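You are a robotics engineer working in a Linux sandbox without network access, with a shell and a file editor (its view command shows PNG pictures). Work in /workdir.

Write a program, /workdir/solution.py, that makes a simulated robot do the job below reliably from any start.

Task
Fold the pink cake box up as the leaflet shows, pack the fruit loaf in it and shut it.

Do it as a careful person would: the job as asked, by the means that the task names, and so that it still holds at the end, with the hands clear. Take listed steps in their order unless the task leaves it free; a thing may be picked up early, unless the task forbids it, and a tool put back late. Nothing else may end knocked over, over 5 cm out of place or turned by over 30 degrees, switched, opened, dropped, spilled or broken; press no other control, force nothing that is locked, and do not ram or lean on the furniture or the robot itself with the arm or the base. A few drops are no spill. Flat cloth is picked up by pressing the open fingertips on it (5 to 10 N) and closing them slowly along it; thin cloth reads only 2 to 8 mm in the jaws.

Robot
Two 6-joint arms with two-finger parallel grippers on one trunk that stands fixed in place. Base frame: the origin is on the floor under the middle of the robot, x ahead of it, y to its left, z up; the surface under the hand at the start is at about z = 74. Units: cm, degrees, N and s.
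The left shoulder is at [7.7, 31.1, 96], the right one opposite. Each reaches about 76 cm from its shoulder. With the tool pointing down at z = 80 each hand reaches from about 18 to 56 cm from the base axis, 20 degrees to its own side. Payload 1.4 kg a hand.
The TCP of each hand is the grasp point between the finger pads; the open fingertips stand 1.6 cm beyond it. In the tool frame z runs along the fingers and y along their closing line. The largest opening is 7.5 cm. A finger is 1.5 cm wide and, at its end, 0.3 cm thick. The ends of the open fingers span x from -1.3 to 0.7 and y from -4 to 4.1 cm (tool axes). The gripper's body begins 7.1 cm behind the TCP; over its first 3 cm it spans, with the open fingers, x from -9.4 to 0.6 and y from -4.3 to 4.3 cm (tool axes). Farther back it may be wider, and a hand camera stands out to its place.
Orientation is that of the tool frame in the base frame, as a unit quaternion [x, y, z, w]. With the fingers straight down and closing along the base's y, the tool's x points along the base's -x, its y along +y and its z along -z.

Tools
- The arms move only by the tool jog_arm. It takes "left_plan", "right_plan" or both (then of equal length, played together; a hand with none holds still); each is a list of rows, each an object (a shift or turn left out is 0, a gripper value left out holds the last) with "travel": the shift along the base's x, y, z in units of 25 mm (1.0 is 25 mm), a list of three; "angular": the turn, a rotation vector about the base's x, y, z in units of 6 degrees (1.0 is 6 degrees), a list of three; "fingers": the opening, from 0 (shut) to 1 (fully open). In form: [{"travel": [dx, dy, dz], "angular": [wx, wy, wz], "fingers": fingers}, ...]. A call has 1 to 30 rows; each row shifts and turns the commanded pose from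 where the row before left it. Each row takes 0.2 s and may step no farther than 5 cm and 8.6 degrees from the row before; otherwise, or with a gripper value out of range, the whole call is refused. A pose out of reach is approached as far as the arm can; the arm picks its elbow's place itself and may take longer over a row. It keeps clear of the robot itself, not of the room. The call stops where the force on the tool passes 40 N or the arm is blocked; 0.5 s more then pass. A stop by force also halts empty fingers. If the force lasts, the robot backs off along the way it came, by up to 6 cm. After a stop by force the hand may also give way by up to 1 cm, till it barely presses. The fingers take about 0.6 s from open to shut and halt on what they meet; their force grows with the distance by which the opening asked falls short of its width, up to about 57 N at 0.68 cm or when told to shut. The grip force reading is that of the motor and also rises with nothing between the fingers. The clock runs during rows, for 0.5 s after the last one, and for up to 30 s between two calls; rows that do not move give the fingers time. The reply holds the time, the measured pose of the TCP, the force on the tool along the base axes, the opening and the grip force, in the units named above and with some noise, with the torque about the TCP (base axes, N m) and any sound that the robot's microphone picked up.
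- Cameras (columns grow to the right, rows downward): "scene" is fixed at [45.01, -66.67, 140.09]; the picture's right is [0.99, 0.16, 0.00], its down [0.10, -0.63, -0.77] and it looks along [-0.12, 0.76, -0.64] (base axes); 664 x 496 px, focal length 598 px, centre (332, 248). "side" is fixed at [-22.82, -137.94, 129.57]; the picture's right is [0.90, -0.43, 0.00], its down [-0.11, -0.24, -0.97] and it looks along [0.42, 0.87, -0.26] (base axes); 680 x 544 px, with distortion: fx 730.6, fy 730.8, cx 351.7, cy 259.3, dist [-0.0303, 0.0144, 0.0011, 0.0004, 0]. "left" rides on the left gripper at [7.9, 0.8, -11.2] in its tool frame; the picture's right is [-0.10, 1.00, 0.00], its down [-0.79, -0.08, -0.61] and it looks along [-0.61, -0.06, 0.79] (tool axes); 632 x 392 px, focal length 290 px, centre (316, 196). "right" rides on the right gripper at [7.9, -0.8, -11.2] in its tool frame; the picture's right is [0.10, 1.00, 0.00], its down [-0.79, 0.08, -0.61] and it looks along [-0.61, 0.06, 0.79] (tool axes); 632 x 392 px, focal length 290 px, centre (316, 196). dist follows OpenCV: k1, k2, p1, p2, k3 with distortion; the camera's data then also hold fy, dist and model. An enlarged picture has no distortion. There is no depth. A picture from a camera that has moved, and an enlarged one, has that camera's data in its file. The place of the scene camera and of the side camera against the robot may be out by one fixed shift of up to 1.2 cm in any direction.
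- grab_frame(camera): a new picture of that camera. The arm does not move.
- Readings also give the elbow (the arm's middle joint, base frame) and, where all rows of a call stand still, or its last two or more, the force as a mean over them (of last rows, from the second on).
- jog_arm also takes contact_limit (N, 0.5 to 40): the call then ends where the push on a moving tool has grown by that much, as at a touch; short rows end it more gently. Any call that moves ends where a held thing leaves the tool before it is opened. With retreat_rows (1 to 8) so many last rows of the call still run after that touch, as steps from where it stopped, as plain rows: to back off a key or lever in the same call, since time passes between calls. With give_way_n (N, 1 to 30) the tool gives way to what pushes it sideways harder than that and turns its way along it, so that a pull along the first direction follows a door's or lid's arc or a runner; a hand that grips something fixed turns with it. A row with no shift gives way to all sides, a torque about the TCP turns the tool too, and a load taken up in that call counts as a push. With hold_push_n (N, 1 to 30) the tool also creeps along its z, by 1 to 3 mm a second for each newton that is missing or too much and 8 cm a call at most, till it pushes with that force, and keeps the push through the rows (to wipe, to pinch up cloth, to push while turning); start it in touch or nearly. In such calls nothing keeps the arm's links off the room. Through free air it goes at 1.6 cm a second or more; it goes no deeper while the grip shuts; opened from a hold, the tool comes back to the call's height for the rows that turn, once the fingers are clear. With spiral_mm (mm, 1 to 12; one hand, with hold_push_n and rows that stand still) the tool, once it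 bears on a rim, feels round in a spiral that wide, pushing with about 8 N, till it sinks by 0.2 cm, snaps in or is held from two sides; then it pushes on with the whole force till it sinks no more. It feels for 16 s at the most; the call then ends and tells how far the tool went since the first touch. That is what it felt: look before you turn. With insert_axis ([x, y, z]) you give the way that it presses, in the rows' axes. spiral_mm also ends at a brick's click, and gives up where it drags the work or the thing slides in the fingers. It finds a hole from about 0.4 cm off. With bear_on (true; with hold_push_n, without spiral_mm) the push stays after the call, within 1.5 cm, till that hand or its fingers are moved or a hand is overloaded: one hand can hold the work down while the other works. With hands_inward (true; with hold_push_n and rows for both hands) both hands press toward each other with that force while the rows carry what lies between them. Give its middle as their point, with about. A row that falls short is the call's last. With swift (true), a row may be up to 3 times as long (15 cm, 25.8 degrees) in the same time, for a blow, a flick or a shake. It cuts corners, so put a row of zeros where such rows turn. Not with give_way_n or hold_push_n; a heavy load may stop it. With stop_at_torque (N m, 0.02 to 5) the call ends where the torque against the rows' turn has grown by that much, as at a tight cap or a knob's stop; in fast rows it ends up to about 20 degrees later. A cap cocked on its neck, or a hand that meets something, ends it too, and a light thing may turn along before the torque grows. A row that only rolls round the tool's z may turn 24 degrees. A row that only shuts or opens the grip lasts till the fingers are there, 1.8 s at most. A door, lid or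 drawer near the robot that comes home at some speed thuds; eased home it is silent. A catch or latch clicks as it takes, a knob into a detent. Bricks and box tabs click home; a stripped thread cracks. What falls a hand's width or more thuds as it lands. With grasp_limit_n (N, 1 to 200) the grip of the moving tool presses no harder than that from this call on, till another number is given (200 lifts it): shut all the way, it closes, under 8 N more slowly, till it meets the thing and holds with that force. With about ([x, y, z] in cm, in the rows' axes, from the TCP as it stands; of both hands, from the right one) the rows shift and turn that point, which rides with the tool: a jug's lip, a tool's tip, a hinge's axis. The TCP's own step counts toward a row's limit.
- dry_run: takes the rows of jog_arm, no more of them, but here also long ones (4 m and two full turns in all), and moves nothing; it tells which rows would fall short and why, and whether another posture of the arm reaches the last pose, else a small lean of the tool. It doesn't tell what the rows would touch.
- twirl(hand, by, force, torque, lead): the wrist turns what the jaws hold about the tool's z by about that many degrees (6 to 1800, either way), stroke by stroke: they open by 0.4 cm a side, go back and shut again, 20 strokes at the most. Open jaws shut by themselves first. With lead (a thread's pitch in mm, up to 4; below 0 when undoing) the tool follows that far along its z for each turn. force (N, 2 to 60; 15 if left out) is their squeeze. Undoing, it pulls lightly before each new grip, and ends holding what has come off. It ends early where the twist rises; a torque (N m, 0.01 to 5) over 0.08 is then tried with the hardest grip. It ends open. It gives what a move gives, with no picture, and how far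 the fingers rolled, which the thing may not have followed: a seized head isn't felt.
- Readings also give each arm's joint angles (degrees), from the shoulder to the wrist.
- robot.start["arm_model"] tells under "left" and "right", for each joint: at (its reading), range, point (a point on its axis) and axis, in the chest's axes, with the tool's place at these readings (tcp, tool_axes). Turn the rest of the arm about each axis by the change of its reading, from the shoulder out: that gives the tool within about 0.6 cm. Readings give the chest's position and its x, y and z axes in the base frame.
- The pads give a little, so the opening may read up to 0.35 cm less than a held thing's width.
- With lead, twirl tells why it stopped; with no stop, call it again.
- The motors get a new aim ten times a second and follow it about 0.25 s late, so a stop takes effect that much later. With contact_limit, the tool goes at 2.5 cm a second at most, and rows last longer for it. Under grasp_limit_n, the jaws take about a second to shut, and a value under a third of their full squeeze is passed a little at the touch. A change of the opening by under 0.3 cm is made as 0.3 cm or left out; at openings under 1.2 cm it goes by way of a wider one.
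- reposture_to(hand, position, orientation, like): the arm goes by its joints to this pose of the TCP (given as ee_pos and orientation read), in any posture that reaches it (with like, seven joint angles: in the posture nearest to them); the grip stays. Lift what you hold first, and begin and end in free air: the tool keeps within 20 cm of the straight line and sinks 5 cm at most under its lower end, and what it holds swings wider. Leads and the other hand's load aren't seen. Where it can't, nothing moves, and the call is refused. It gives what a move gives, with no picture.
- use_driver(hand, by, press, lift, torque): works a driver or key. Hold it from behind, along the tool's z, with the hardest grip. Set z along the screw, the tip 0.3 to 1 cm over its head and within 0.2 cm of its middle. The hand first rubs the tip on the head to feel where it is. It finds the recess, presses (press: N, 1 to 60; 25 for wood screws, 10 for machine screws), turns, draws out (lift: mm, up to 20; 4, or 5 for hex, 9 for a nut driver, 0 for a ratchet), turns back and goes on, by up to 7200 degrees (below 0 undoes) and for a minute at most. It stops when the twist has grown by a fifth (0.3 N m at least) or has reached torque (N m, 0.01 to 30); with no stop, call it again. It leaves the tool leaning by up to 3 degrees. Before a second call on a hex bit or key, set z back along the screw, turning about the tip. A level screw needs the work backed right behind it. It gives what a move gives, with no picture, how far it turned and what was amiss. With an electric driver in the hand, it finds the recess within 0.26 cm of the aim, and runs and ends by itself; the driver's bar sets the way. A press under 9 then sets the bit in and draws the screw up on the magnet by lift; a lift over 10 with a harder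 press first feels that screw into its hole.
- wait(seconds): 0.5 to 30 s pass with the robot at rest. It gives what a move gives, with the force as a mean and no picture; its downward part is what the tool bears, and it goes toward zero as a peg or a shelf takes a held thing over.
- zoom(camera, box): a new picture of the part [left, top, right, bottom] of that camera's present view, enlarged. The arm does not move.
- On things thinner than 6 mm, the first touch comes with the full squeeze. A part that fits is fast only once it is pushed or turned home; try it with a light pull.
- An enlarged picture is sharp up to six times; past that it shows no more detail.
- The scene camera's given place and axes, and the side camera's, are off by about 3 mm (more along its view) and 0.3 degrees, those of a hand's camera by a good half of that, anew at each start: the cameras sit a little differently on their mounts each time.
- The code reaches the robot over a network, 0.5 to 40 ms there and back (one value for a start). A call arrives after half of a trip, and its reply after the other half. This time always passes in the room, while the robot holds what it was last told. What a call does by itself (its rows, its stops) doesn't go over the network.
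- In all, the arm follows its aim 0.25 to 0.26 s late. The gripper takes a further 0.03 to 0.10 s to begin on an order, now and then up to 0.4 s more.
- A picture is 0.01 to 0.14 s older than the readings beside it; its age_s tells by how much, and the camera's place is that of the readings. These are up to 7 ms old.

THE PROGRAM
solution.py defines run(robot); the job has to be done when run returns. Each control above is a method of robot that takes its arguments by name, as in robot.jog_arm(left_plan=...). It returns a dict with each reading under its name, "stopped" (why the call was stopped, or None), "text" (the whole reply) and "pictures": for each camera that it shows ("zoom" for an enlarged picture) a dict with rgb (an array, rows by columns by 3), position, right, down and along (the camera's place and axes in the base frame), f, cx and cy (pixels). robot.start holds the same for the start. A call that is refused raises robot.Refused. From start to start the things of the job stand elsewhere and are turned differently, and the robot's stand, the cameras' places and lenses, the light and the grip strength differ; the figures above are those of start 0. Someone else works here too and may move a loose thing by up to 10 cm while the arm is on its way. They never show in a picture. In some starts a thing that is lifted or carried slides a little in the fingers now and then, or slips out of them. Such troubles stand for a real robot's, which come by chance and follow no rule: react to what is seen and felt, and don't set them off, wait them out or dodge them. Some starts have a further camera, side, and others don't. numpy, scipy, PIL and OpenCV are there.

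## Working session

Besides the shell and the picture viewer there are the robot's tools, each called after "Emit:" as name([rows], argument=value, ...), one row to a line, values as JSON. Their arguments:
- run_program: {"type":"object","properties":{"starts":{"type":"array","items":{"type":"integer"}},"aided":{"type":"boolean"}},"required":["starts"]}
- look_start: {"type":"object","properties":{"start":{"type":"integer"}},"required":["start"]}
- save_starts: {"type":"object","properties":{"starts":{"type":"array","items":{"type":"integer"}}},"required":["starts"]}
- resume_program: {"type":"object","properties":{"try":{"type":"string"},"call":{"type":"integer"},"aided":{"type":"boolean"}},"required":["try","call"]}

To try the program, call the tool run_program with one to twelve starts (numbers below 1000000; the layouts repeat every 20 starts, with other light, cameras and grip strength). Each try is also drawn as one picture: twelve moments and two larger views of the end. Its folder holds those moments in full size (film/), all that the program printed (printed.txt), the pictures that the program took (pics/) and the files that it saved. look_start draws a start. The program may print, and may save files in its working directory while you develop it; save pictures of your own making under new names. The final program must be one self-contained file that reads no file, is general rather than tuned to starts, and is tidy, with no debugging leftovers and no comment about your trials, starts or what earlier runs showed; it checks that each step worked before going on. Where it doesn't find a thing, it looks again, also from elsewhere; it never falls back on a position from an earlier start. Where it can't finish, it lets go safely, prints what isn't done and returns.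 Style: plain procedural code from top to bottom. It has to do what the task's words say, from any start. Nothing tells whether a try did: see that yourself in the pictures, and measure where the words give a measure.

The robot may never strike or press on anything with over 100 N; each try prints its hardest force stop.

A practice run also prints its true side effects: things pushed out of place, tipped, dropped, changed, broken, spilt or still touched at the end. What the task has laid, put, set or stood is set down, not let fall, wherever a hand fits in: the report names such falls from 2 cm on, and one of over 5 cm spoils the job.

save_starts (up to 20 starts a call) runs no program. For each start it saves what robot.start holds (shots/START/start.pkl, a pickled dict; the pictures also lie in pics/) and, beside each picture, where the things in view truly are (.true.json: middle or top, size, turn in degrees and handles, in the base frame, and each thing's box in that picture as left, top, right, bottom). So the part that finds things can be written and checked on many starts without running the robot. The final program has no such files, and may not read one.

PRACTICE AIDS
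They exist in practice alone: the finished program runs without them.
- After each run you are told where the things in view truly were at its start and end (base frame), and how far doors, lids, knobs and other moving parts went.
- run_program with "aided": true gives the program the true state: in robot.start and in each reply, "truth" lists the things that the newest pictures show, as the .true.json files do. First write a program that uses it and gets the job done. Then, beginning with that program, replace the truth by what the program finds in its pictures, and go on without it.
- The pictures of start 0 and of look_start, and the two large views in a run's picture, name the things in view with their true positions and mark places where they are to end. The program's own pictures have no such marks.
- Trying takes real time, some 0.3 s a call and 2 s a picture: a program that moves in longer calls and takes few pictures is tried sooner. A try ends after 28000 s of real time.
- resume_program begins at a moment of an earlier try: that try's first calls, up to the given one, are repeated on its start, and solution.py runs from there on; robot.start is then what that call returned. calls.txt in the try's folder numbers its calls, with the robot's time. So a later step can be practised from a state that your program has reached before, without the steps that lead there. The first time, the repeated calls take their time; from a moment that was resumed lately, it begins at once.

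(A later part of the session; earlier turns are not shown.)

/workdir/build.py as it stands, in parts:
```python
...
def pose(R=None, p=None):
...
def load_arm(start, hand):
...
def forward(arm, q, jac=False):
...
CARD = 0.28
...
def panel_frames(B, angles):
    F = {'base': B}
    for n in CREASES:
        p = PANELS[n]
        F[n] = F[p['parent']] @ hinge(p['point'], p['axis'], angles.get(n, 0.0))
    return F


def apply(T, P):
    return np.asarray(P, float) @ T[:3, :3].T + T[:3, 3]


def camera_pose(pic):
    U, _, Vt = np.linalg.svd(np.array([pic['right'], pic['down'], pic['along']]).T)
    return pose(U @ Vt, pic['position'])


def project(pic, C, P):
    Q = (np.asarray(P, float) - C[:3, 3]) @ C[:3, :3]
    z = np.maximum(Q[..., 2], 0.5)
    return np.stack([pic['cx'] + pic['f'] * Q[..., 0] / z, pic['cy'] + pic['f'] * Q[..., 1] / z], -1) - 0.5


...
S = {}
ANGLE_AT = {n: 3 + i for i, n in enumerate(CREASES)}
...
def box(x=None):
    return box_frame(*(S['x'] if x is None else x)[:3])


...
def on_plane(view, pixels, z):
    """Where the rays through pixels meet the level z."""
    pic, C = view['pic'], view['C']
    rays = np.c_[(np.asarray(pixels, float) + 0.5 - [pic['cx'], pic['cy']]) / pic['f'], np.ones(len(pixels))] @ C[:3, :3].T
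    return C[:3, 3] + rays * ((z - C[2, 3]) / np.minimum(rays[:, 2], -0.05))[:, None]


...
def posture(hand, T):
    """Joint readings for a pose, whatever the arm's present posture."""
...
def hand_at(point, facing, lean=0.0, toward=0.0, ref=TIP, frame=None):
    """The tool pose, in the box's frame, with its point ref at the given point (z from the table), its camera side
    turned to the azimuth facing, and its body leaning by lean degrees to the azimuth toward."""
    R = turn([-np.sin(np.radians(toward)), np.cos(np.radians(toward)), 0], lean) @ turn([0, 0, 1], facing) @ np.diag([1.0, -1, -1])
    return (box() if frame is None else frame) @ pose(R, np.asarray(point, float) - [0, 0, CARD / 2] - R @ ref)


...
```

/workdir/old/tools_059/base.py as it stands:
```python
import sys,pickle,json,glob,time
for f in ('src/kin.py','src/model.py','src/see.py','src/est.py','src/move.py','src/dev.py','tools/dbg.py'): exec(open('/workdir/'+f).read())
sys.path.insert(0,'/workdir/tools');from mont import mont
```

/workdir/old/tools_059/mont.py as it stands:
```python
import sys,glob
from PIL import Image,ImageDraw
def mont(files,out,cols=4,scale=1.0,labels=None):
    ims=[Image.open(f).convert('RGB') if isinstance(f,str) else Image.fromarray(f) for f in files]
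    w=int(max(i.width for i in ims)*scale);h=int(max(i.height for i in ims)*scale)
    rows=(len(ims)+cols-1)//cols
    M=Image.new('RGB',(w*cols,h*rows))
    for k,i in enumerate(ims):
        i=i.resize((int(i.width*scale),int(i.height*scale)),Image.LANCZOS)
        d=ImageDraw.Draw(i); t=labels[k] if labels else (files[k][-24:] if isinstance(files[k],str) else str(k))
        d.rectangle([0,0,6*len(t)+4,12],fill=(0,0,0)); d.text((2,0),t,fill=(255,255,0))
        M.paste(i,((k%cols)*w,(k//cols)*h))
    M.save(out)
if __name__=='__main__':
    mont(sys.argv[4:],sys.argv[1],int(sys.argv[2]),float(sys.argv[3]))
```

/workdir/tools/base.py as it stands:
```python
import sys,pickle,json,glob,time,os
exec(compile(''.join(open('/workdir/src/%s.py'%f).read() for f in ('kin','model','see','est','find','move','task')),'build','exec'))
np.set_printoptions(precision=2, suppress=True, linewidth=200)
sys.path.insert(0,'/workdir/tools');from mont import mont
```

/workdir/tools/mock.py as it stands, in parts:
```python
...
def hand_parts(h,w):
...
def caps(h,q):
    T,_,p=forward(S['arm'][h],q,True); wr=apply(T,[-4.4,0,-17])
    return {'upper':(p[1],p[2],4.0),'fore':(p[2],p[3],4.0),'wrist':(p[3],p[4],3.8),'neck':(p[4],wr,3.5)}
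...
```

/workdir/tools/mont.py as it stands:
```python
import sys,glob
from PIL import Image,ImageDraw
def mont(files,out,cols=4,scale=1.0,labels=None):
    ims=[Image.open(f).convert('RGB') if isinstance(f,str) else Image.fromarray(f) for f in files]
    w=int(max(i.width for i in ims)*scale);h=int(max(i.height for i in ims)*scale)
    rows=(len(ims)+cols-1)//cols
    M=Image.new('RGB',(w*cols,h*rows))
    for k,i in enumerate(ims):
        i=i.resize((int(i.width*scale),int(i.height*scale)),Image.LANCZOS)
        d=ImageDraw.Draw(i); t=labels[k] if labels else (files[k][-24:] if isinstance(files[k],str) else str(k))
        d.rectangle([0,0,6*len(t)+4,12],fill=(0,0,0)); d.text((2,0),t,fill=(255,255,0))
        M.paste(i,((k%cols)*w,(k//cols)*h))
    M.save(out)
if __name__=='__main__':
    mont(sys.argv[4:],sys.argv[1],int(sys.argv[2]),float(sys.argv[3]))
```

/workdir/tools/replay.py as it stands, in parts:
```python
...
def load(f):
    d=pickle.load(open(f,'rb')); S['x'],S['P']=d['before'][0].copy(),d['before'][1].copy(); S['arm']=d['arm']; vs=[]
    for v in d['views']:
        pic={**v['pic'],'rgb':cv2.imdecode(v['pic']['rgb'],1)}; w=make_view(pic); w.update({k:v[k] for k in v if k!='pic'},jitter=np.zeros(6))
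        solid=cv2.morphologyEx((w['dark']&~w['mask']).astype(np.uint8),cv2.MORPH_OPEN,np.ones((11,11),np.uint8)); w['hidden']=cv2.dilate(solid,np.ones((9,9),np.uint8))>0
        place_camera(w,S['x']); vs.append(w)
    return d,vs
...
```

```bash
cd /workdir; for s in 0; do tail -12 runs/066_start$s/log.txt | cut -c1-210; done; echo; tail -9 runs/066_start12/log.txt | cut -c1-200; echo; tail -9 runs/066_start3/log.txt | cut -c1-200; python3 tools/mont.py v/a.png 2 0.9 $(ls runs/066_start12/s*trouble_left.jpg runs/066_start12/s*trouble_side.jpg runs/066_start3/s*trouble_left.jpg runs/066_start3/s*trouble_right.jpg 2>/dev/null)
```

```text
 m lift_edge:1011 #76 t114 | l tip [-3.3 -1.6 2. ] off [-0.5 0.4 -0. ] F [-0. -0. 2.] w 0.00 | r tip [11.9 -2.1 2.4] off [0.2 -0.1 -0.1] F [-0. -1. 2.] w 3.99
 m press:874 #77 t115 | l tip [-3.3 -1.7 0.9] off [-0.5 0.3 0. ] F [-0. 0. 2.] w 0.00
 m press:875 #78 t117 | l tip [-3.8 -2.2 -0.1] off [-1. -0.2 -0.3] F [-0. -0. 24.] w 0.00
 m lift_edge:1014 #79 t119 | r tip [11.8 -2. 0.6] off [0.2 -0. 0.1] F [0. 0. 9.] w 3.99
 m lift_edge:1015 #80 t120 | r tip [10.3 -1.8 0.9] off [-0.8 0.2 0.3] F [19. -6. 5.] w 4.13 | l tip [-3.2 -1.9 0.2] off [-0.4 0.1 -0.1] F [-10. -2. 24.] w 0.00
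 m lift_edge:1022 #81 t125 sideR 43 | r tip [4.3 -1. 6.6] off [-4.2 1. 1.4] F [2. -1. -1.] w 3.99
 m lift_edge:1023 #82 t127 | r tip [12.6 -2.2 5.2] off [-0.2 -0.2 -0.1] F [-1. 4. -1.] w 3.99 | l tip [-3.8 -2.2 -0.1] off [-1. -0.2 -0.4] F [2. 3. 24.] w 0.00
 m fold_side:1053 #83 t129 | r tip [15. -2.5 0.4] off [0.5 -0. -0.4] F [-1. 1. 2.] w 0.00
  NOTE 84 stops so far: 1, the hardest at 40 N
  NOTE 84 stopped in row 5 (right hand): the force on the tool passed its limit at 40 N (the readings are from after the stop); the commanded pose is now the measured one
 m fold_side:1054 #84 t130 | r tip [13.2 -1.9 0.4] off [0. 0. 0.] F [0. -0. 0.] w 0.00
TROUBLE fold_side (1,) stopped in row 5 (right hand): the force on the tool passed its limit at 40 N (the readings are from after the stop); the commanded pose is now the measured one #84

 m slide_held:945 #280 t508 | box [39.6 -8.9 23. ] | r tip [-10.7 -0.8 3.5] off [0.2 0.1 0.1] F [6. -1. -1.] w 0.88
LOOK 56 hold_front:983 #284 agree 82/90 err [-1.   0.1  1. ]  cpu 0.1
 t fold_wing:1236 #287 t516 | box [39.4 -8.7 25. ]
LOOK 57 fold_wing:1237 #289 agree 19/21 80/101 err [-1.   0.1  0.1]  cpu 0.2
  NOTE 290 the left forearm leant on something, up to 6 N
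 m fold_wing:1239 #290 t518 | l tip [13. 11.5 10.8] off [2.6 -1.2 2.4] F [-2. 4. 3.] w 4.96
  NOTE 291 the left forearm leant on something, up to 5 N
 g pinch_card:868 #291 t520 | l tip [13.1 11.4 10.8] off [2.6 -1.3 2.4] F [-1. 3. 3.] w 0.00
TROUBLE fold_wing (1,) the fingers missed the wing #291

STEP 13 fold the flap in #288 t537
 t hold_front:981 #291 t545 | box [38.2 -8.9 26. ]
 m slide_held:945 #292 t547 | box [39.1 -3. -15. ] | r tip [-1.7 2.8 3.4] off [0.2 0.1 0. ] F [-5. -1. 1.] w 0.88
LOOK 57 hold_front:983 #295 agree 80/82 err [ 0.  -0.1  0.8] back 42/38 flap -0/-8 wingR 100/92 cpu 0.1
 t fold_flap:1259 #298 t554 | box [39. -3. -16.]
LOOK 58 fold_flap:1260 #300 agree 28/48 80/82 err [ 0.1 -0.1  0.7] back 42/38 flap -0/-8 wingR 100/92 cpu 0.3
 m fold_flap:1262 #301 t556 | l tip [-0.9 16.6 11.3] off [0.1 -0.1 0.3] F [-0. 1. 3.] w 4.03
 g pinch_card:868 #302 t557 | l tip [-0.9 16.7 11.2] off [0.1 -0.1 0.1] F [-0. 1. 3.] w 0.00
TROUBLE fold_flap () the fingers missed the flap #302
```

View /workdir/v/a.png

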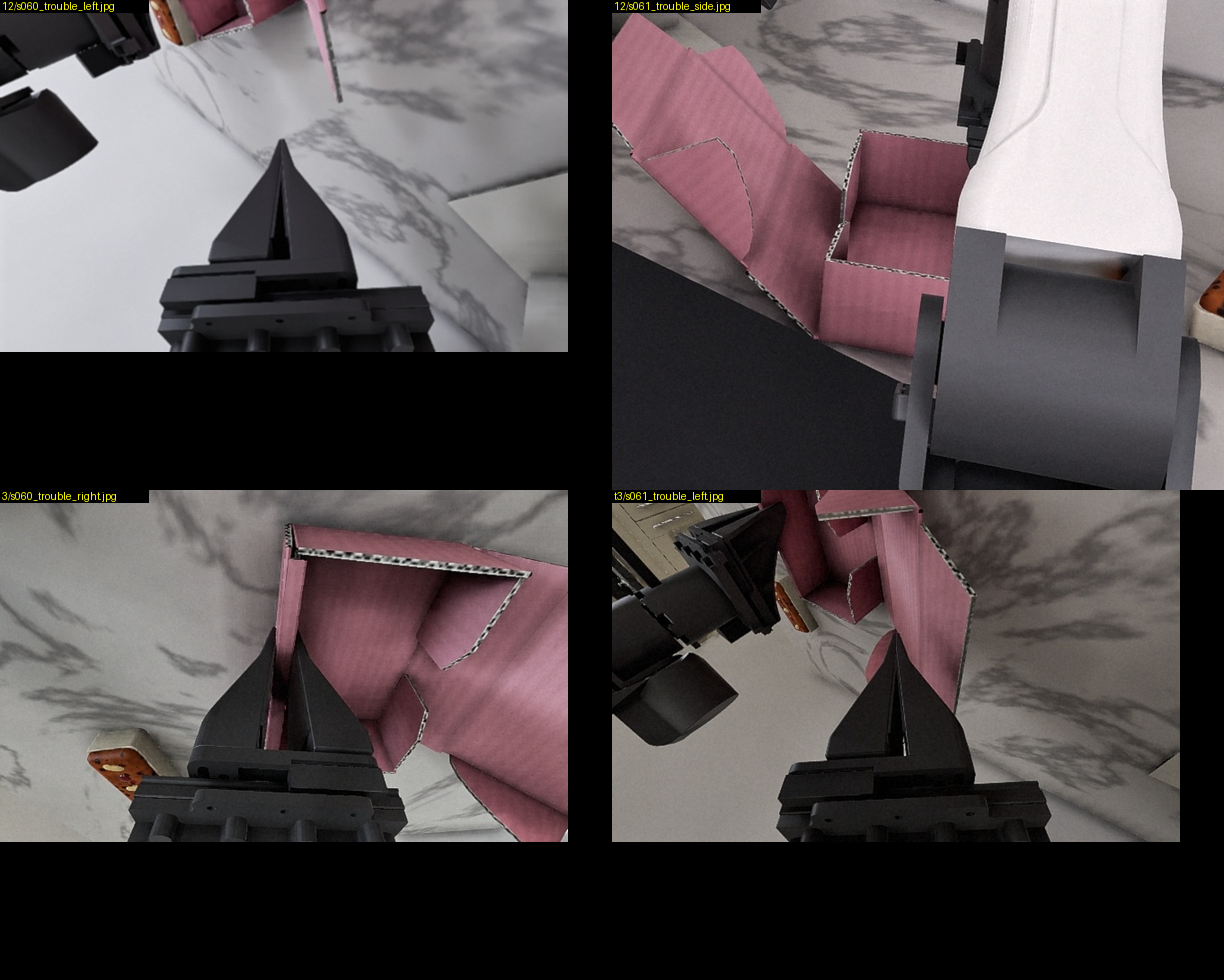

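```bash
cd /workdir && grep -h -A1 "lift_edge:1022.*side" runs/06[36]*/log.txt | grep -v "^--" | cut -c1-120 | sed 's/ F .*//' ; cat tools/mock.py | head -120; cat shots/12/pics/000_scene.true.json | python3 -c "
import json,sys
for t in json.load(sys.stdin):
    if 'leaf' in t['name']: print(t)"
```

```text
 m lift_edge:1022 #69 t105 sideR 92 | r tip [5.5 -2. 6.3] off [-3. 0. 1.1]
 m lift_edge:1023 #70 t107 sideR 47 | r tip [12.5 -2.2 5.3] off [-0.4 -0.2 0.1]
 m lift_edge:1022 #91 t152 sideL 89 | l tip [-5.7 -1.7 6.3] off [2.8 0.3 1.1]
 m lift_edge:1023 #92 t154 sideL 45 | l tip [-12.2 -1.9 5.4] off [0.6 0.1 0.2]
 m lift_edge:1022 #57 t91 sideR 91 | r tip [5.4 -2.2 6.4] off [-3. -0.2 1.2]
 m lift_edge:1023 #58 t92 sideR 47 | r tip [12.2 -2.1 5.5] off [-0.6 -0.1 0.3]
 m lift_edge:1022 #79 t138 sideL 45 | l tip [-4.5 -1. 6.5] off [3.9 1. 1.4]
 m lift_edge:1023 #80 t139 | l tip [-12.4 -2. 5.4] off [0.4 -0. 0.1]
 m lift_edge:1022 #81 t125 sideR 43 | r tip [4.3 -1. 6.6] off [-4.2 1. 1.4]
 m lift_edge:1023 #82 t127 | r tip [12.6 -2.2 5.2] off [-0.2 -0.2 -0.1]
 m lift_edge:1022 #69 t104 sideR 91 | r tip [5.5 -1.9 6.4] off [-3. 0.1 1.2]
 m lift_edge:1023 #70 t106 sideR 47 | r tip [12.5 -2.2 5.1] off [-0.3 -0.2 -0.1]
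 m lift_edge:1022 #91 t150 sideL 90 | l tip [-5.6 -1.7 6.3] off [2.8 0.3 1.1]
 m lift_edge:1023 #92 t152 sideL 45 | l tip [-12.2 -1.8 5.5] off [0.6 0.2 0.3]
 m lift_edge:1022 #57 t91 sideR 91 | r tip [5.4 -2. 6.4] off [-3. 0. 1.2]
 m lift_edge:1023 #58 t93 sideR 45 | r tip [12.4 -2.2 5.2] off [-0.4 -0.2 -0.1]
 m lift_edge:1022 #79 t138 sideL 90 | l tip [-5.6 -1.6 6.3] off [2.8 0.4 1.1]
 m lift_edge:1023 #80 t140 sideL 46 | l tip [-12.4 -2.1 5.2] off [0.4 -0.1 0. ]
 m lift_edge:1022 #43 t62 sideR 49 | r tip [8.7 -2.2 4.7] off [0.2 -0.2 -0.5]
 m lift_edge:1023 #44 t64 sideR 23 | r tip [12.8 -2.1 5.1] off [-0. -0.1 -0.2]
 m lift_edge:1022 #65 t109 sideL 45 | l tip [-4.4 -1.3 6.5] off [4.1 0.7 1.3]
 m lift_edge:1023 #66 t111 | l tip [-12.5 -1.8 5.4] off [0.3 0.2 0.2]
# offline kinematic stand-in: exec after tools/base.py and task files
from scipy.spatial import ConvexHull
def boxpts(x,y,z): return np.array([(a,b,c) for a in x for b in y for c in z],float)
def hand_parts(h,w):
    P={}
    for s in (1,-1):
        lev=lambda z,x0,t: boxpts([x0,0.6],[s*w/2,s*(w/2+t)],[z])
        P['f%+d'%s]=np.vstack([lev(1.6,-0.85,0.3),lev(-2.4,-5.6,1.5)])
        P['u%+d'%s]=np.vstack([lev(-2.4,-5.6,1.5),lev(-3.7,-9.4,2.0),lev(-6.3,-9.4,2.3)])
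    P['rail']=boxpts([-9.4,0.8],[-4.4,4.4],[-8.6,-6.3])
    a=np.arange(8)*np.pi/4
    P['cyl']=np.array([(-4.4+3.1*np.cos(t),3.1*np.sin(t),z) for t in a for z in (-8.6,-17)])
    P['plug']=boxpts([-9.6,-6],[-1.5,1.5],[-12,-8.6])
    y=0.8 if h=='left' else -0.8
    P['boom']=boxpts([-1.5,8],[min(0,y)-0.5,max(0,y)+0.5],[-13,-12]); P['cam']=boxpts([7.2,10.4],[y-1.3,y+1.3],[-14,-10.7])
    return P
def solid(V,step=0.7):
    H=ConvexHull(V); E={tuple(sorted((s[i],s[j]))) for s in H.simplices for i,j in((0,1),(1,2),(0,2))}
    pts=np.vstack([np.linspace(V[i],V[j],int(np.linalg.norm(V[i]-V[j])/step)+2) for i,j in E])
    return np.unique(H.equations.round(5),axis=0),pts
_c={}
def hand_solids(h,w):
    k=(h,round(w*2)/2)
    if k not in _c: _c[k]={n:solid(V) for n,V in hand_parts(*k).items()}
    return _c[k]
PS={n:solid(np.array([(x,y,z) for x,y in p['poly'] for z in (-.14,.14)]),0.5) for n,p in PANELS.items()}
def gap(A,TA,B,TB):
    T=np.linalg.inv(TB)@TA; P=apply(T,A[1]); d=(P@B[0][:,:3].T+B[0][:,3]).max(1).min()
    if d>4: return d
    P=apply(np.linalg.inv(T),B[1]); return min(d,(P@A[0][:,:3].T+A[0][:,3]).max(1).min())
def caps(h,q):
    T,_,p=forward(S['arm'][h],q,True); wr=apply(T,[-4.4,0,-17])
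    return {'upper':(p[1],p[2],4.0),'fore':(p[2],p[3],4.0),'wrist':(p[3],p[4],3.8),'neck':(p[4],wr,3.5)}
EASELS=((46,17),)
M={'tag':'','rep':{},'t':0,'frames':[],'every':2}
def note(k,v,what):
    r=M['rep'].setdefault(M['tag'],{})
    if k not in r or v<r[k][0]: r[k]=(v,what)
def check(q,w,c=''):
    T={h:forward(S['arm'][h],q[h]) for h in HANDS}; H={h:hand_solids(h,w[h]) for h in HANDS}
    W={h:np.vstack([apply(T[h],s[1]) for s in H[h].values()]) for h in HANDS}
    C={h:{n:(np.linspace(a,b,12),r) for n,(a,b,r) in caps(h,q[h]).items()} for h in HANDS}
    if np.linalg.norm(T['left'][:3,3]-T['right'][:3,3])<34:
        note(c+'hands',*min((gap(a,T['left'],b,T['right']),m+'/'+n) for m,a in H['left'].items() for n,b in H['right'].items()))
    for h,o in (HANDS,HANDS[::-1]):
        for n,(P,r) in C[h].items():
            note(c+'arms',np.linalg.norm(P[:,None]-W[o][None,::3],axis=2).min()-r,h[0]+n+'/hand')
            for m,(Q,r2) in C[o].items(): note(c+'arms',np.linalg.norm(P[:,None]-Q[None],axis=2).min()-r-r2,h[0]+n+'/'+m)
        A=np.vstack([W[h]]+[P-[r,0,0] for n,(P,r) in C[h].items() if n in('wrist','neck')])
        note(c+'ped',np.maximum(A[:,0]-16,np.maximum(A[:,2]-88,82-A[:,2])).min(),h[0])
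        if not c:
            E=np.vstack([W[h]]+[P+[r,0,0] for n,(P,r) in C[h].items()]); z=E[:,2]-74
            note('easel',min(np.maximum.reduce([(x0+0.7*z-E[:,0])*0.82,y0-E[:,1],z-24]).min() for x0,y0 in EASELS),h[0])
        if not c: note('table',*min((apply(T[h],s[1])[:,2].min()-74,h[0]+n) for n,s in H[h].items() if n[0]!='f'))
def mock_follow(goals,widths=None,strains=None,free=False,rest=1,**o):
    n=len(next(iter(goals.values()))); widths=widths or {}
    for i in range(n):
        for h in goals:
            q=S['goal'][h]=np.array(goals[h][i]); c=q+(strains[h][i] if strains else 0); rg=S['arm'][h]['range']
            room=np.minimum(c-rg[:,0],rg[:,1]-c); note('limit',room.min(),h[0]+'j%d'%(room.argmin()+1))
            if h in widths: S['width'][h]=widths[h][i]
            S['command'][h]=c
        if i%M['every']==0 or i==n-1:
            check(S['goal'],S['width'])
            if any(np.abs(S['command'][h]-S['goal'][h]).max()>1 for h in HANDS): check(S['command'],S['width'],'C')
    M['t']+=0.2*(n+rest)+0.5
    for h in goals: set_reading(h)
def set_reading(h):
    T=forward(S['arm'][h],S['goal'][h]); r=S['reading']
    r[h+'_ee_pos']=T[:3,3]; r[h+'_orientation']=Rot.from_matrix(T[:3,:3]).as_quat(); r[h+'_width']=S['width'][h]
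    j=np.zeros(7); j[JOINTS]=S['goal'][h]; r[h+'_joint angles']=j
def touching(margin=0.3):
    out=[]
    for h in HANDS:
        T=forward(S['arm'][h],S['goal'][h])
        for n,F in frames().items():
            d,m=min((gap(a,T,PS[n],F),m) for m,a in hand_solids(h,S['width'][h]).items())
            if d<margin: out.append('%s%s/%s %.1f'%(h[0],m,n,d))
    return out
def picture(name,views=((25,-60),(10,0),(89,-90)),size=420,span=44):
    ims=[]
    for el,az in views:
        e=turn([0,0,1],az)@turn([0,1,0],-el); R=box()[:3,:3]@e; c=box()[:3,3]+[0,0,8]
        pr=lambda P:np.int32(np.c_[(P-c)@R[:,1],-(P-c)@R[:,2]]*size/span+size/2)
        im=np.full((size,size,3),255,np.uint8); items=[]
        for n,F in frames().items():
            P=apply(F,np.c_[PANELS[n]['poly'],np.zeros(len(PANELS[n]['poly']))]); items.append((P,(200,170,255)))
        for h,col in zip(HANDS,((200,140,100),(110,180,110))):
            T=forward(S['arm'][h],S['goal'][h]); items+=[(apply(T,V),col) for V in hand_parts(h,S['width'][h]).values()]
            for a,b,r in caps(h,S['goal'][h]).values(): cv2.line(im,*map(tuple,pr(np.array([a,b]))),(225,225,225),int(2*r*size/span))
        for P,col in sorted(items,key=lambda i:(i[0]@R[:,0]).mean()):
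            u=cv2.convexHull(pr(P)); o=im.copy(); cv2.fillPoly(o,[u],col); im=cv2.addWeighted(o,.7,im,.3,0); cv2.polylines(im,[u],True,(40,40,40))
        ims.append(im)
    im=np.hstack(ims); cv2.putText(im,name,(5,15),0,.5,(0,0,0)); M['frames'].append(im); cv2.imwrite('/workdir/v/m.png',np.vstack(M['frames']))
def mock_start(n=17,place=None,loaf=None):
    st=pickle.load(open('/workdir/shots/%d/start.pkl'%n,'rb'))
    class Refused(Exception): pass
    class R: start=st
    R.Refused=Refused
    start_estimate(); start_motion(R); S['clicks']=2; S['reading']=dict(st); M['t']=0; M['rep']={}
    T={t['name']:t for f in glob.glob('/workdir/shots/%d/pics/*.true.json'%n) for t in json.load(open(f))['things']}
    b=T['pink cake box']; S['x'][:3]=place or (*b['centre'][:2],b['yaw'])
    M['loaf']=loaf or (*T['fruit loaf']['centre'][:2],T['fruit loaf']['yaw'])
def mock_grip(rest=3,**w):
    for h in HANDS:
        if h in w: S['width'][h]=w[h]; set_reading(h)
LIM={'Chands':3.5,'Carms':5,'Cped':2.5,'hands':3.5,'arms':5,'ped':2.5,'table':1,'limit':5,'easel':0.5}
def say(tag,touch=False,always=False):
    r=M['rep'].pop(M['tag'],{})
    bad=' '.join('%s %.1f %s;'%(k,*v) for k,v in r.items() if v[0]<LIM[k])
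    if bad or always: print('%-22s t%.0f'%(tag,M['t']),bad,'|' if touch else '',', '.join(touching()) if touch else '')
    if tag in M.get('draw',()): picture(tag)
follow=mock_follow; grip=mock_grip
def wait(s): M['t']+=s
def settle(*a,**k): pass
def look(*a,**k): return [None]
def find_box(views=()):
    if not views:
        x,y,z=32, np.clip(S['x'][1], -5, 8), 16
        travel({'left': over(x, y + 14, z), 'right': over(x, y - 14, z)}, z)Traceback (most recent call last):
  File "<string>", line 4, in <module>
    if 'leaf' in t['name']: print(t)
                 ~^^^^^^^^
TypeError: string indices must be integers, not 'str'
```

View /workdir/runs/066_start12/film.png

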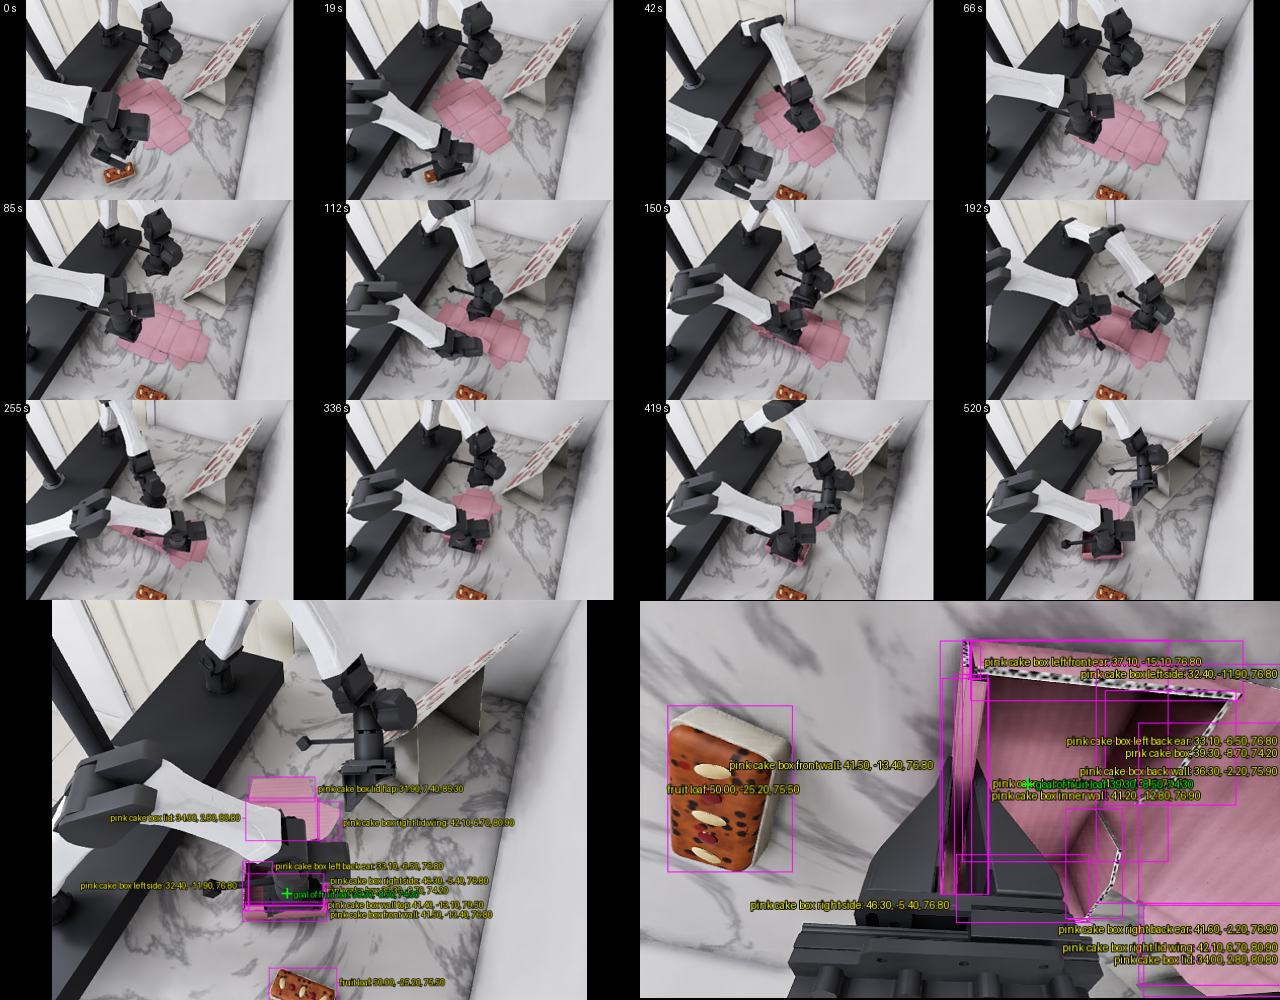

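```bash
cd /workdir && cat > /tmp/e.py <<'E'
exec(open('/workdir/tools/base.py').read())
for n in range(20):
    T=[t for f in glob.glob('shots/%d/pics/*.true.json'%n) for t in json.load(open(f))['things'] if 'leaf' in t['name']]
    print(n, T and {k:T[0][k] for k in T[0] if k not in('box','name')})
st=pickle.load(open('shots/12/start.pkl','rb')); a=load_arm(st,'left'); print(a['point'].round(1),a['axis'].round(2),a['at'],a['range'],a['tool'].round(2))
E
python3 /tmp/e.py; sed -n '120,200p' tools/mock.py; cat tools/tune.py; ls runs/066_start12/film
```

```text
0 {'centre': [71.5, 38.3, 87.3], 'size': [42.0, 19.3, 26.5], 'yaw': -76.0, 'tilt': 0, 'foot_top_z': [74.0, 100.5]}
1 []
2 []
3 []
4 []
5 []
6 []
7 []
8 []
9 []
10 []
11 []
12 []
13 []
14 []
15 []
16 []
17 {'centre': [65.9, 44.6, 87.3], 'size': [42.0, 19.3, 26.5], 'yaw': -92.0, 'tilt': 0, 'foot_top_z': [74.0, 100.5]}
18 []
19 []
[[  6.   30.   91.9]
 [  7.7  29.   96. ]
 [ 14.1  25.  121.3]
 [ 35.5  11.9 119.2]
 [ 39.    9.7 111.9]
 [ 35.7  11.8 108.3]] [[ 0.    0.   -1.  ]
 [ 0.52  0.85  0.  ]
 [ 0.52  0.85  0.  ]
 [ 0.52  0.85  0.  ]
 [ 0.85 -0.52  0.02]
 [-0.01  0.01  1.  ]] [31.56 16.54 91.95 70.64 90.07 30.98] [[-148.  173.]
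 [ -88.  118.]
 [   2.  175.]
 [ -88.   88.]
 [   2.  178.]
 [-118.  118.]] [[-1.    0.01  0.01 31.46]
 [ 0.01  1.   -0.01 11.73]
 [-0.01 -0.01 -1.   95.13]
 [ 0.    0.    0.    1.  ]]
        travel({'left': over(x, y + 14, z), 'right': over(x, y - 14, z)}, z)
def begin(): pass
def grab(*a,**k): return None
def see_loaf(*a): return (*M['loaf'],0)
def require(fact,trouble): pass
def opening(hand):
    w=S['width'][hand]
    return 0.85 if w==0 and np.linalg.norm(tip(hand)-[-2.6,-4.75,3.4])<1.5 else w
_put=put_loaf
def put_loaf(T,w):
    _put(T,w); M['loaf']=(*apply(T,TIP)[:2],180)
def traced(f):
    def g(*a,**k):
        M['depth']=M.get('depth',0)+1
        try: return f(*a,**k)
        finally:
            M['depth']-=1
            if not M['depth']:
                fr=sys._getframe(1); say(' %s:%d'%(fr.f_code.co_name,fr.f_lineno),M.get('touch'),M.get('touch'))
    return g
move=traced(move); travel=traced(travel)

def easel_gap(B):
    P=np.vstack([apply(F,PS[n][1]) for n,F in frames(np.r_[B,S['x'][3:]]).items()]); z=P[:,2]-74
    return min(np.maximum(x0+1+0.7*z-P[:,0],y0+1-P[:,1]).min() for x0,y0 in EASELS)
_slide=slide_held
def slide_held(hand,*stops):
    st=np.vstack([S['x'][:3],stops])
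    note('easel',min(easel_gap(p) for a,b in zip(st,st[1:]) for p in np.linspace(a,b,7)[1:]),'box'); _slide(hand,*stops)
exec(open('/workdir/tools/base.py').read()); exec(open('/workdir/tools/mock.py').read())
import copy,ast
SRC=open('/workdir/src/task.py').read()
FUN={n.name:ast.get_source_segment(SRC,n) for n in ast.parse(SRC).body if isinstance(n,ast.FunctionDef)}
_say=say
def say(*a,**k): pass
_check=check
def check(q,w,c=''):
    _check(q,w,c)
    if not c:
        for h,ns in M.get('avoid',{}).items():
            T=forward(S['arm'][h],q[h]); F=frames()
            for n in ns: note('card',min(gap(a,T,PS[n],F[n]) for a in hand_solids(h,w[h]).values()),h[0]+n)
LIM['card']=0.5
def prepare(first,n=17):
    mock_start(n); M['every']=1000
    for what,f,*a in STEPS[:first]: globals()[f.__name__](*a)
    M['every']=2
    return copy.deepcopy({k:v for k,v in S.items() if k not in('robot','reading')}),dict(S['reading']),M['loaf']
def edit(*subs):
    src=dict(FUN)
    for f,a,b in subs:
        assert a in src[f],(f,a); src[f]=src[f].replace(a,b)
    for f in {s[0] for s in subs}: exec(src[f],globals())
def trial(saved,first,last,verbose=False,shift=(0,0,0)):
    S.update(copy.deepcopy(saved[0])); S['reading']=dict(saved[1]); M['loaf']=saved[2]; M['rep']={}; S['x'][:3]+=shift
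    try:
        for what,f,*a in STEPS[first:last]: globals()[f.__name__](*a)
    except Failed as e: return -10,str(e)
    r=sorted(((v[0]-LIM[k])*{'limit':0.3,'card':2}.get(k,1),k+' '+v[1]) for k,v in M['rep'][''].items())
    if verbose: print([(round(float(a),1),b) for a,b in r[:5]])
    return r[0][0]+0.2*min(r[1][0],1.5),r[0][1]
def search(f,x0,sd,n=100,seed=0):
    rng=np.random.default_rng(seed); x=np.array(x0,float); b=f(x); sd=np.array(sd,float)
    for i in range(n):
        y=x+sd*rng.normal(size=len(x))*(1-0.75*i/n); v=f(y)
        if v[0]>b[0]: x,b=y,v
    return x,b
00_0s.png
01_19s.png
02_42s.png
03_66s.png
04_85s.png
05_112s.png
06_150s.png
07_192s.png
08_255s.png
09_336s.png
10_419s.png
11_520s.png
```

```bash
cd /workdir && tail -3 runs/066_start12/calls.txt; cat > /tmp/e.py <<'E'
exec(open('/workdir/tools/base.py').read()); exec(open('/workdir/tools/mock.py').read())
s,n,start,d=pickle.load(open('runs/066_start12/cp_12.pkl','rb'))
S.update(s)
pic=start['pictures']['scene']; C=camera_pose(pic); print(pic['rgb'].shape,C[:3,3])
im=cv2.imread('runs/066_start12/film/11_520s.png'); print(im.shape)
S['x'][:3]=38.4,-8.6,25; S['x'][ANGLE_AT['back']]=42
def at(back, wing, y=16.3,s=1,name='wingR'):
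    F = panel_frames(box(), {'back': back, 'lid': 0, name: wing})[name]
    return hand_at([3.3, 0, CARD / 2], 180, 5, 0, frame=F @ pose([[s, 0, 0], [0, 0, 1], [0, -s, 0]], [7.22 * s, y, 0]))
T=at(42,12); T[:3,3]+=box()[:3,:3]@[2.6,-1.2,2.4]
q=posture('left',T); print(q)
k=im.shape[1]/pic['rgb'].shape[1]; im=cv2.resize(im,None,fx=2/k,fy=2/k)
pr=lambda P:np.int32(project(pic,C,P)*2)
q0=posture('left',at(42,12)); print(forward(S['arm']['left'],q0,True)[2].round(1))
for a,b,r in caps('left',q0).values():
    print(a.round(1),b.round(1))
    for P in (a,b): cv2.circle(im,tuple(pr(P)),int(2*r*pic['f']/np.linalg.norm(P-C[:3,3])),(0,255,0),1)
for V in hand_parts('left',0).values(): cv2.polylines(im,[cv2.convexHull(pr(apply(forward(S['arm']['left'],q0),V)))],True,(0,255,255))
for x in range(40,70,5):
    for y in range(10,45,5): cv2.circle(im,tuple(pr(np.array([x,y,74.]))),3,(0,0,255),-1)
cv2.imwrite('v/a.png',np.hstack([im[0:600,500:1150],cv2.resize(pic['rgb'][:,:,::-1],None,fx=2,fy=2)[0:600,600:1250]]))
E
python3 /tmp/e.py
```

```text
292 520.0 s grab_frame
293 520.1 s grab_frame
294 520.1 s zoom
(496, 664, 3) [ 58.45 -40.15 161.38]
(400, 640, 3)
[ 13.48  29.58 110.22   5.31  51.58  33.73]
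[[  6.   30.   91.9]
 [  8.   29.5  96. ]
 [ 20.1  26.4 119.2]
 [ 37.6  21.8 101.6]
 [ 44.9  19.9  97.9]
 [ 42.8  18.2  93.3]]
[ 8.  29.5 96. ] [ 20.1  26.4 119.2]
[ 20.1  26.4 119.2] [ 37.6  21.8 101.6]
[ 37.6  21.8 101.6] [44.9 19.9 97.9]
[44.9 19.9 97.9] [41.6 21.  95.8]
```

View /workdir/v/a.png

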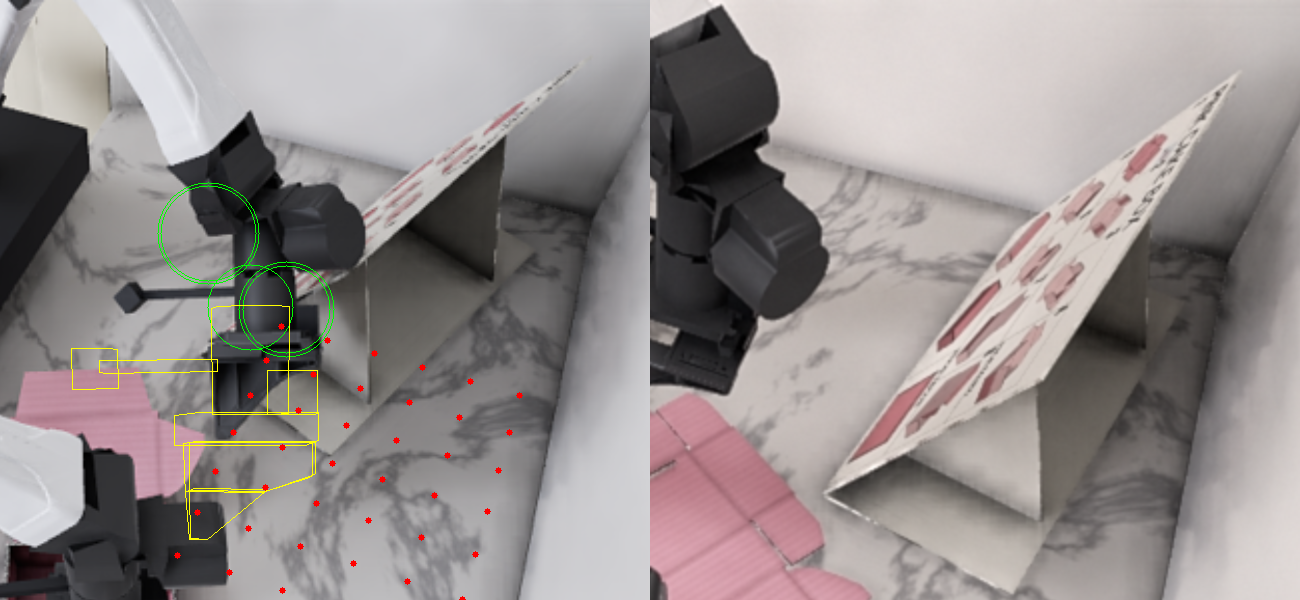

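```bash
cd /workdir && cat > /tmp/e.py <<'E'
exec(open('/workdir/tools/base.py').read())
st=pickle.load(open('shots/12/start.pkl','rb')); pic=st['pictures']['scene']; v={'pic':pic,'C':camera_pose(pic)}
print(on_plane(v,[(388,246),(482,295)],74).round(1), on_plane(v,[(496.5,190),(595,36)],100.5).round(1))
ims=[]
for n in range(20):
    st=pickle.load(open('shots/%d/start.pkl'%n,'rb')); pic=st['pictures']['scene']; C=camera_pose(pic)
    G=np.stack(np.meshgrid(np.arange(85,20,-0.25),np.arange(60,-5,-0.25),[74.],indexing='ij'),-1)[:,:,0]
    u=project(pic,C,G).astype(np.float32); im=cv2.remap(pic['rgb'][:,:,::-1].copy(),u[...,0],u[...,1],cv2.INTER_LINEAR)
    for x in range(30,85,10):
        for y in range(0,60,10): cv2.circle(im,(int((60-y)*4),int((85-x)*4)),3 if (x,y)==(50,20) else 1,(0,0,255),-1)
    cv2.putText(im,str(n),(4,16),0,.6,(255,0,0),2); ims.append(im)
cv2.imwrite('v/a.png',np.vstack([np.hstack(ims[i:i+5]) for i in range(0,20,5)]))
E
python3 /tmp/e.py
```

```text
[[46.1 19.9 74. ]
 [64.9 16.  74. ]] [[ 61.   16.4 100.5]
 [ 69.5  57.7 100.5]]
```

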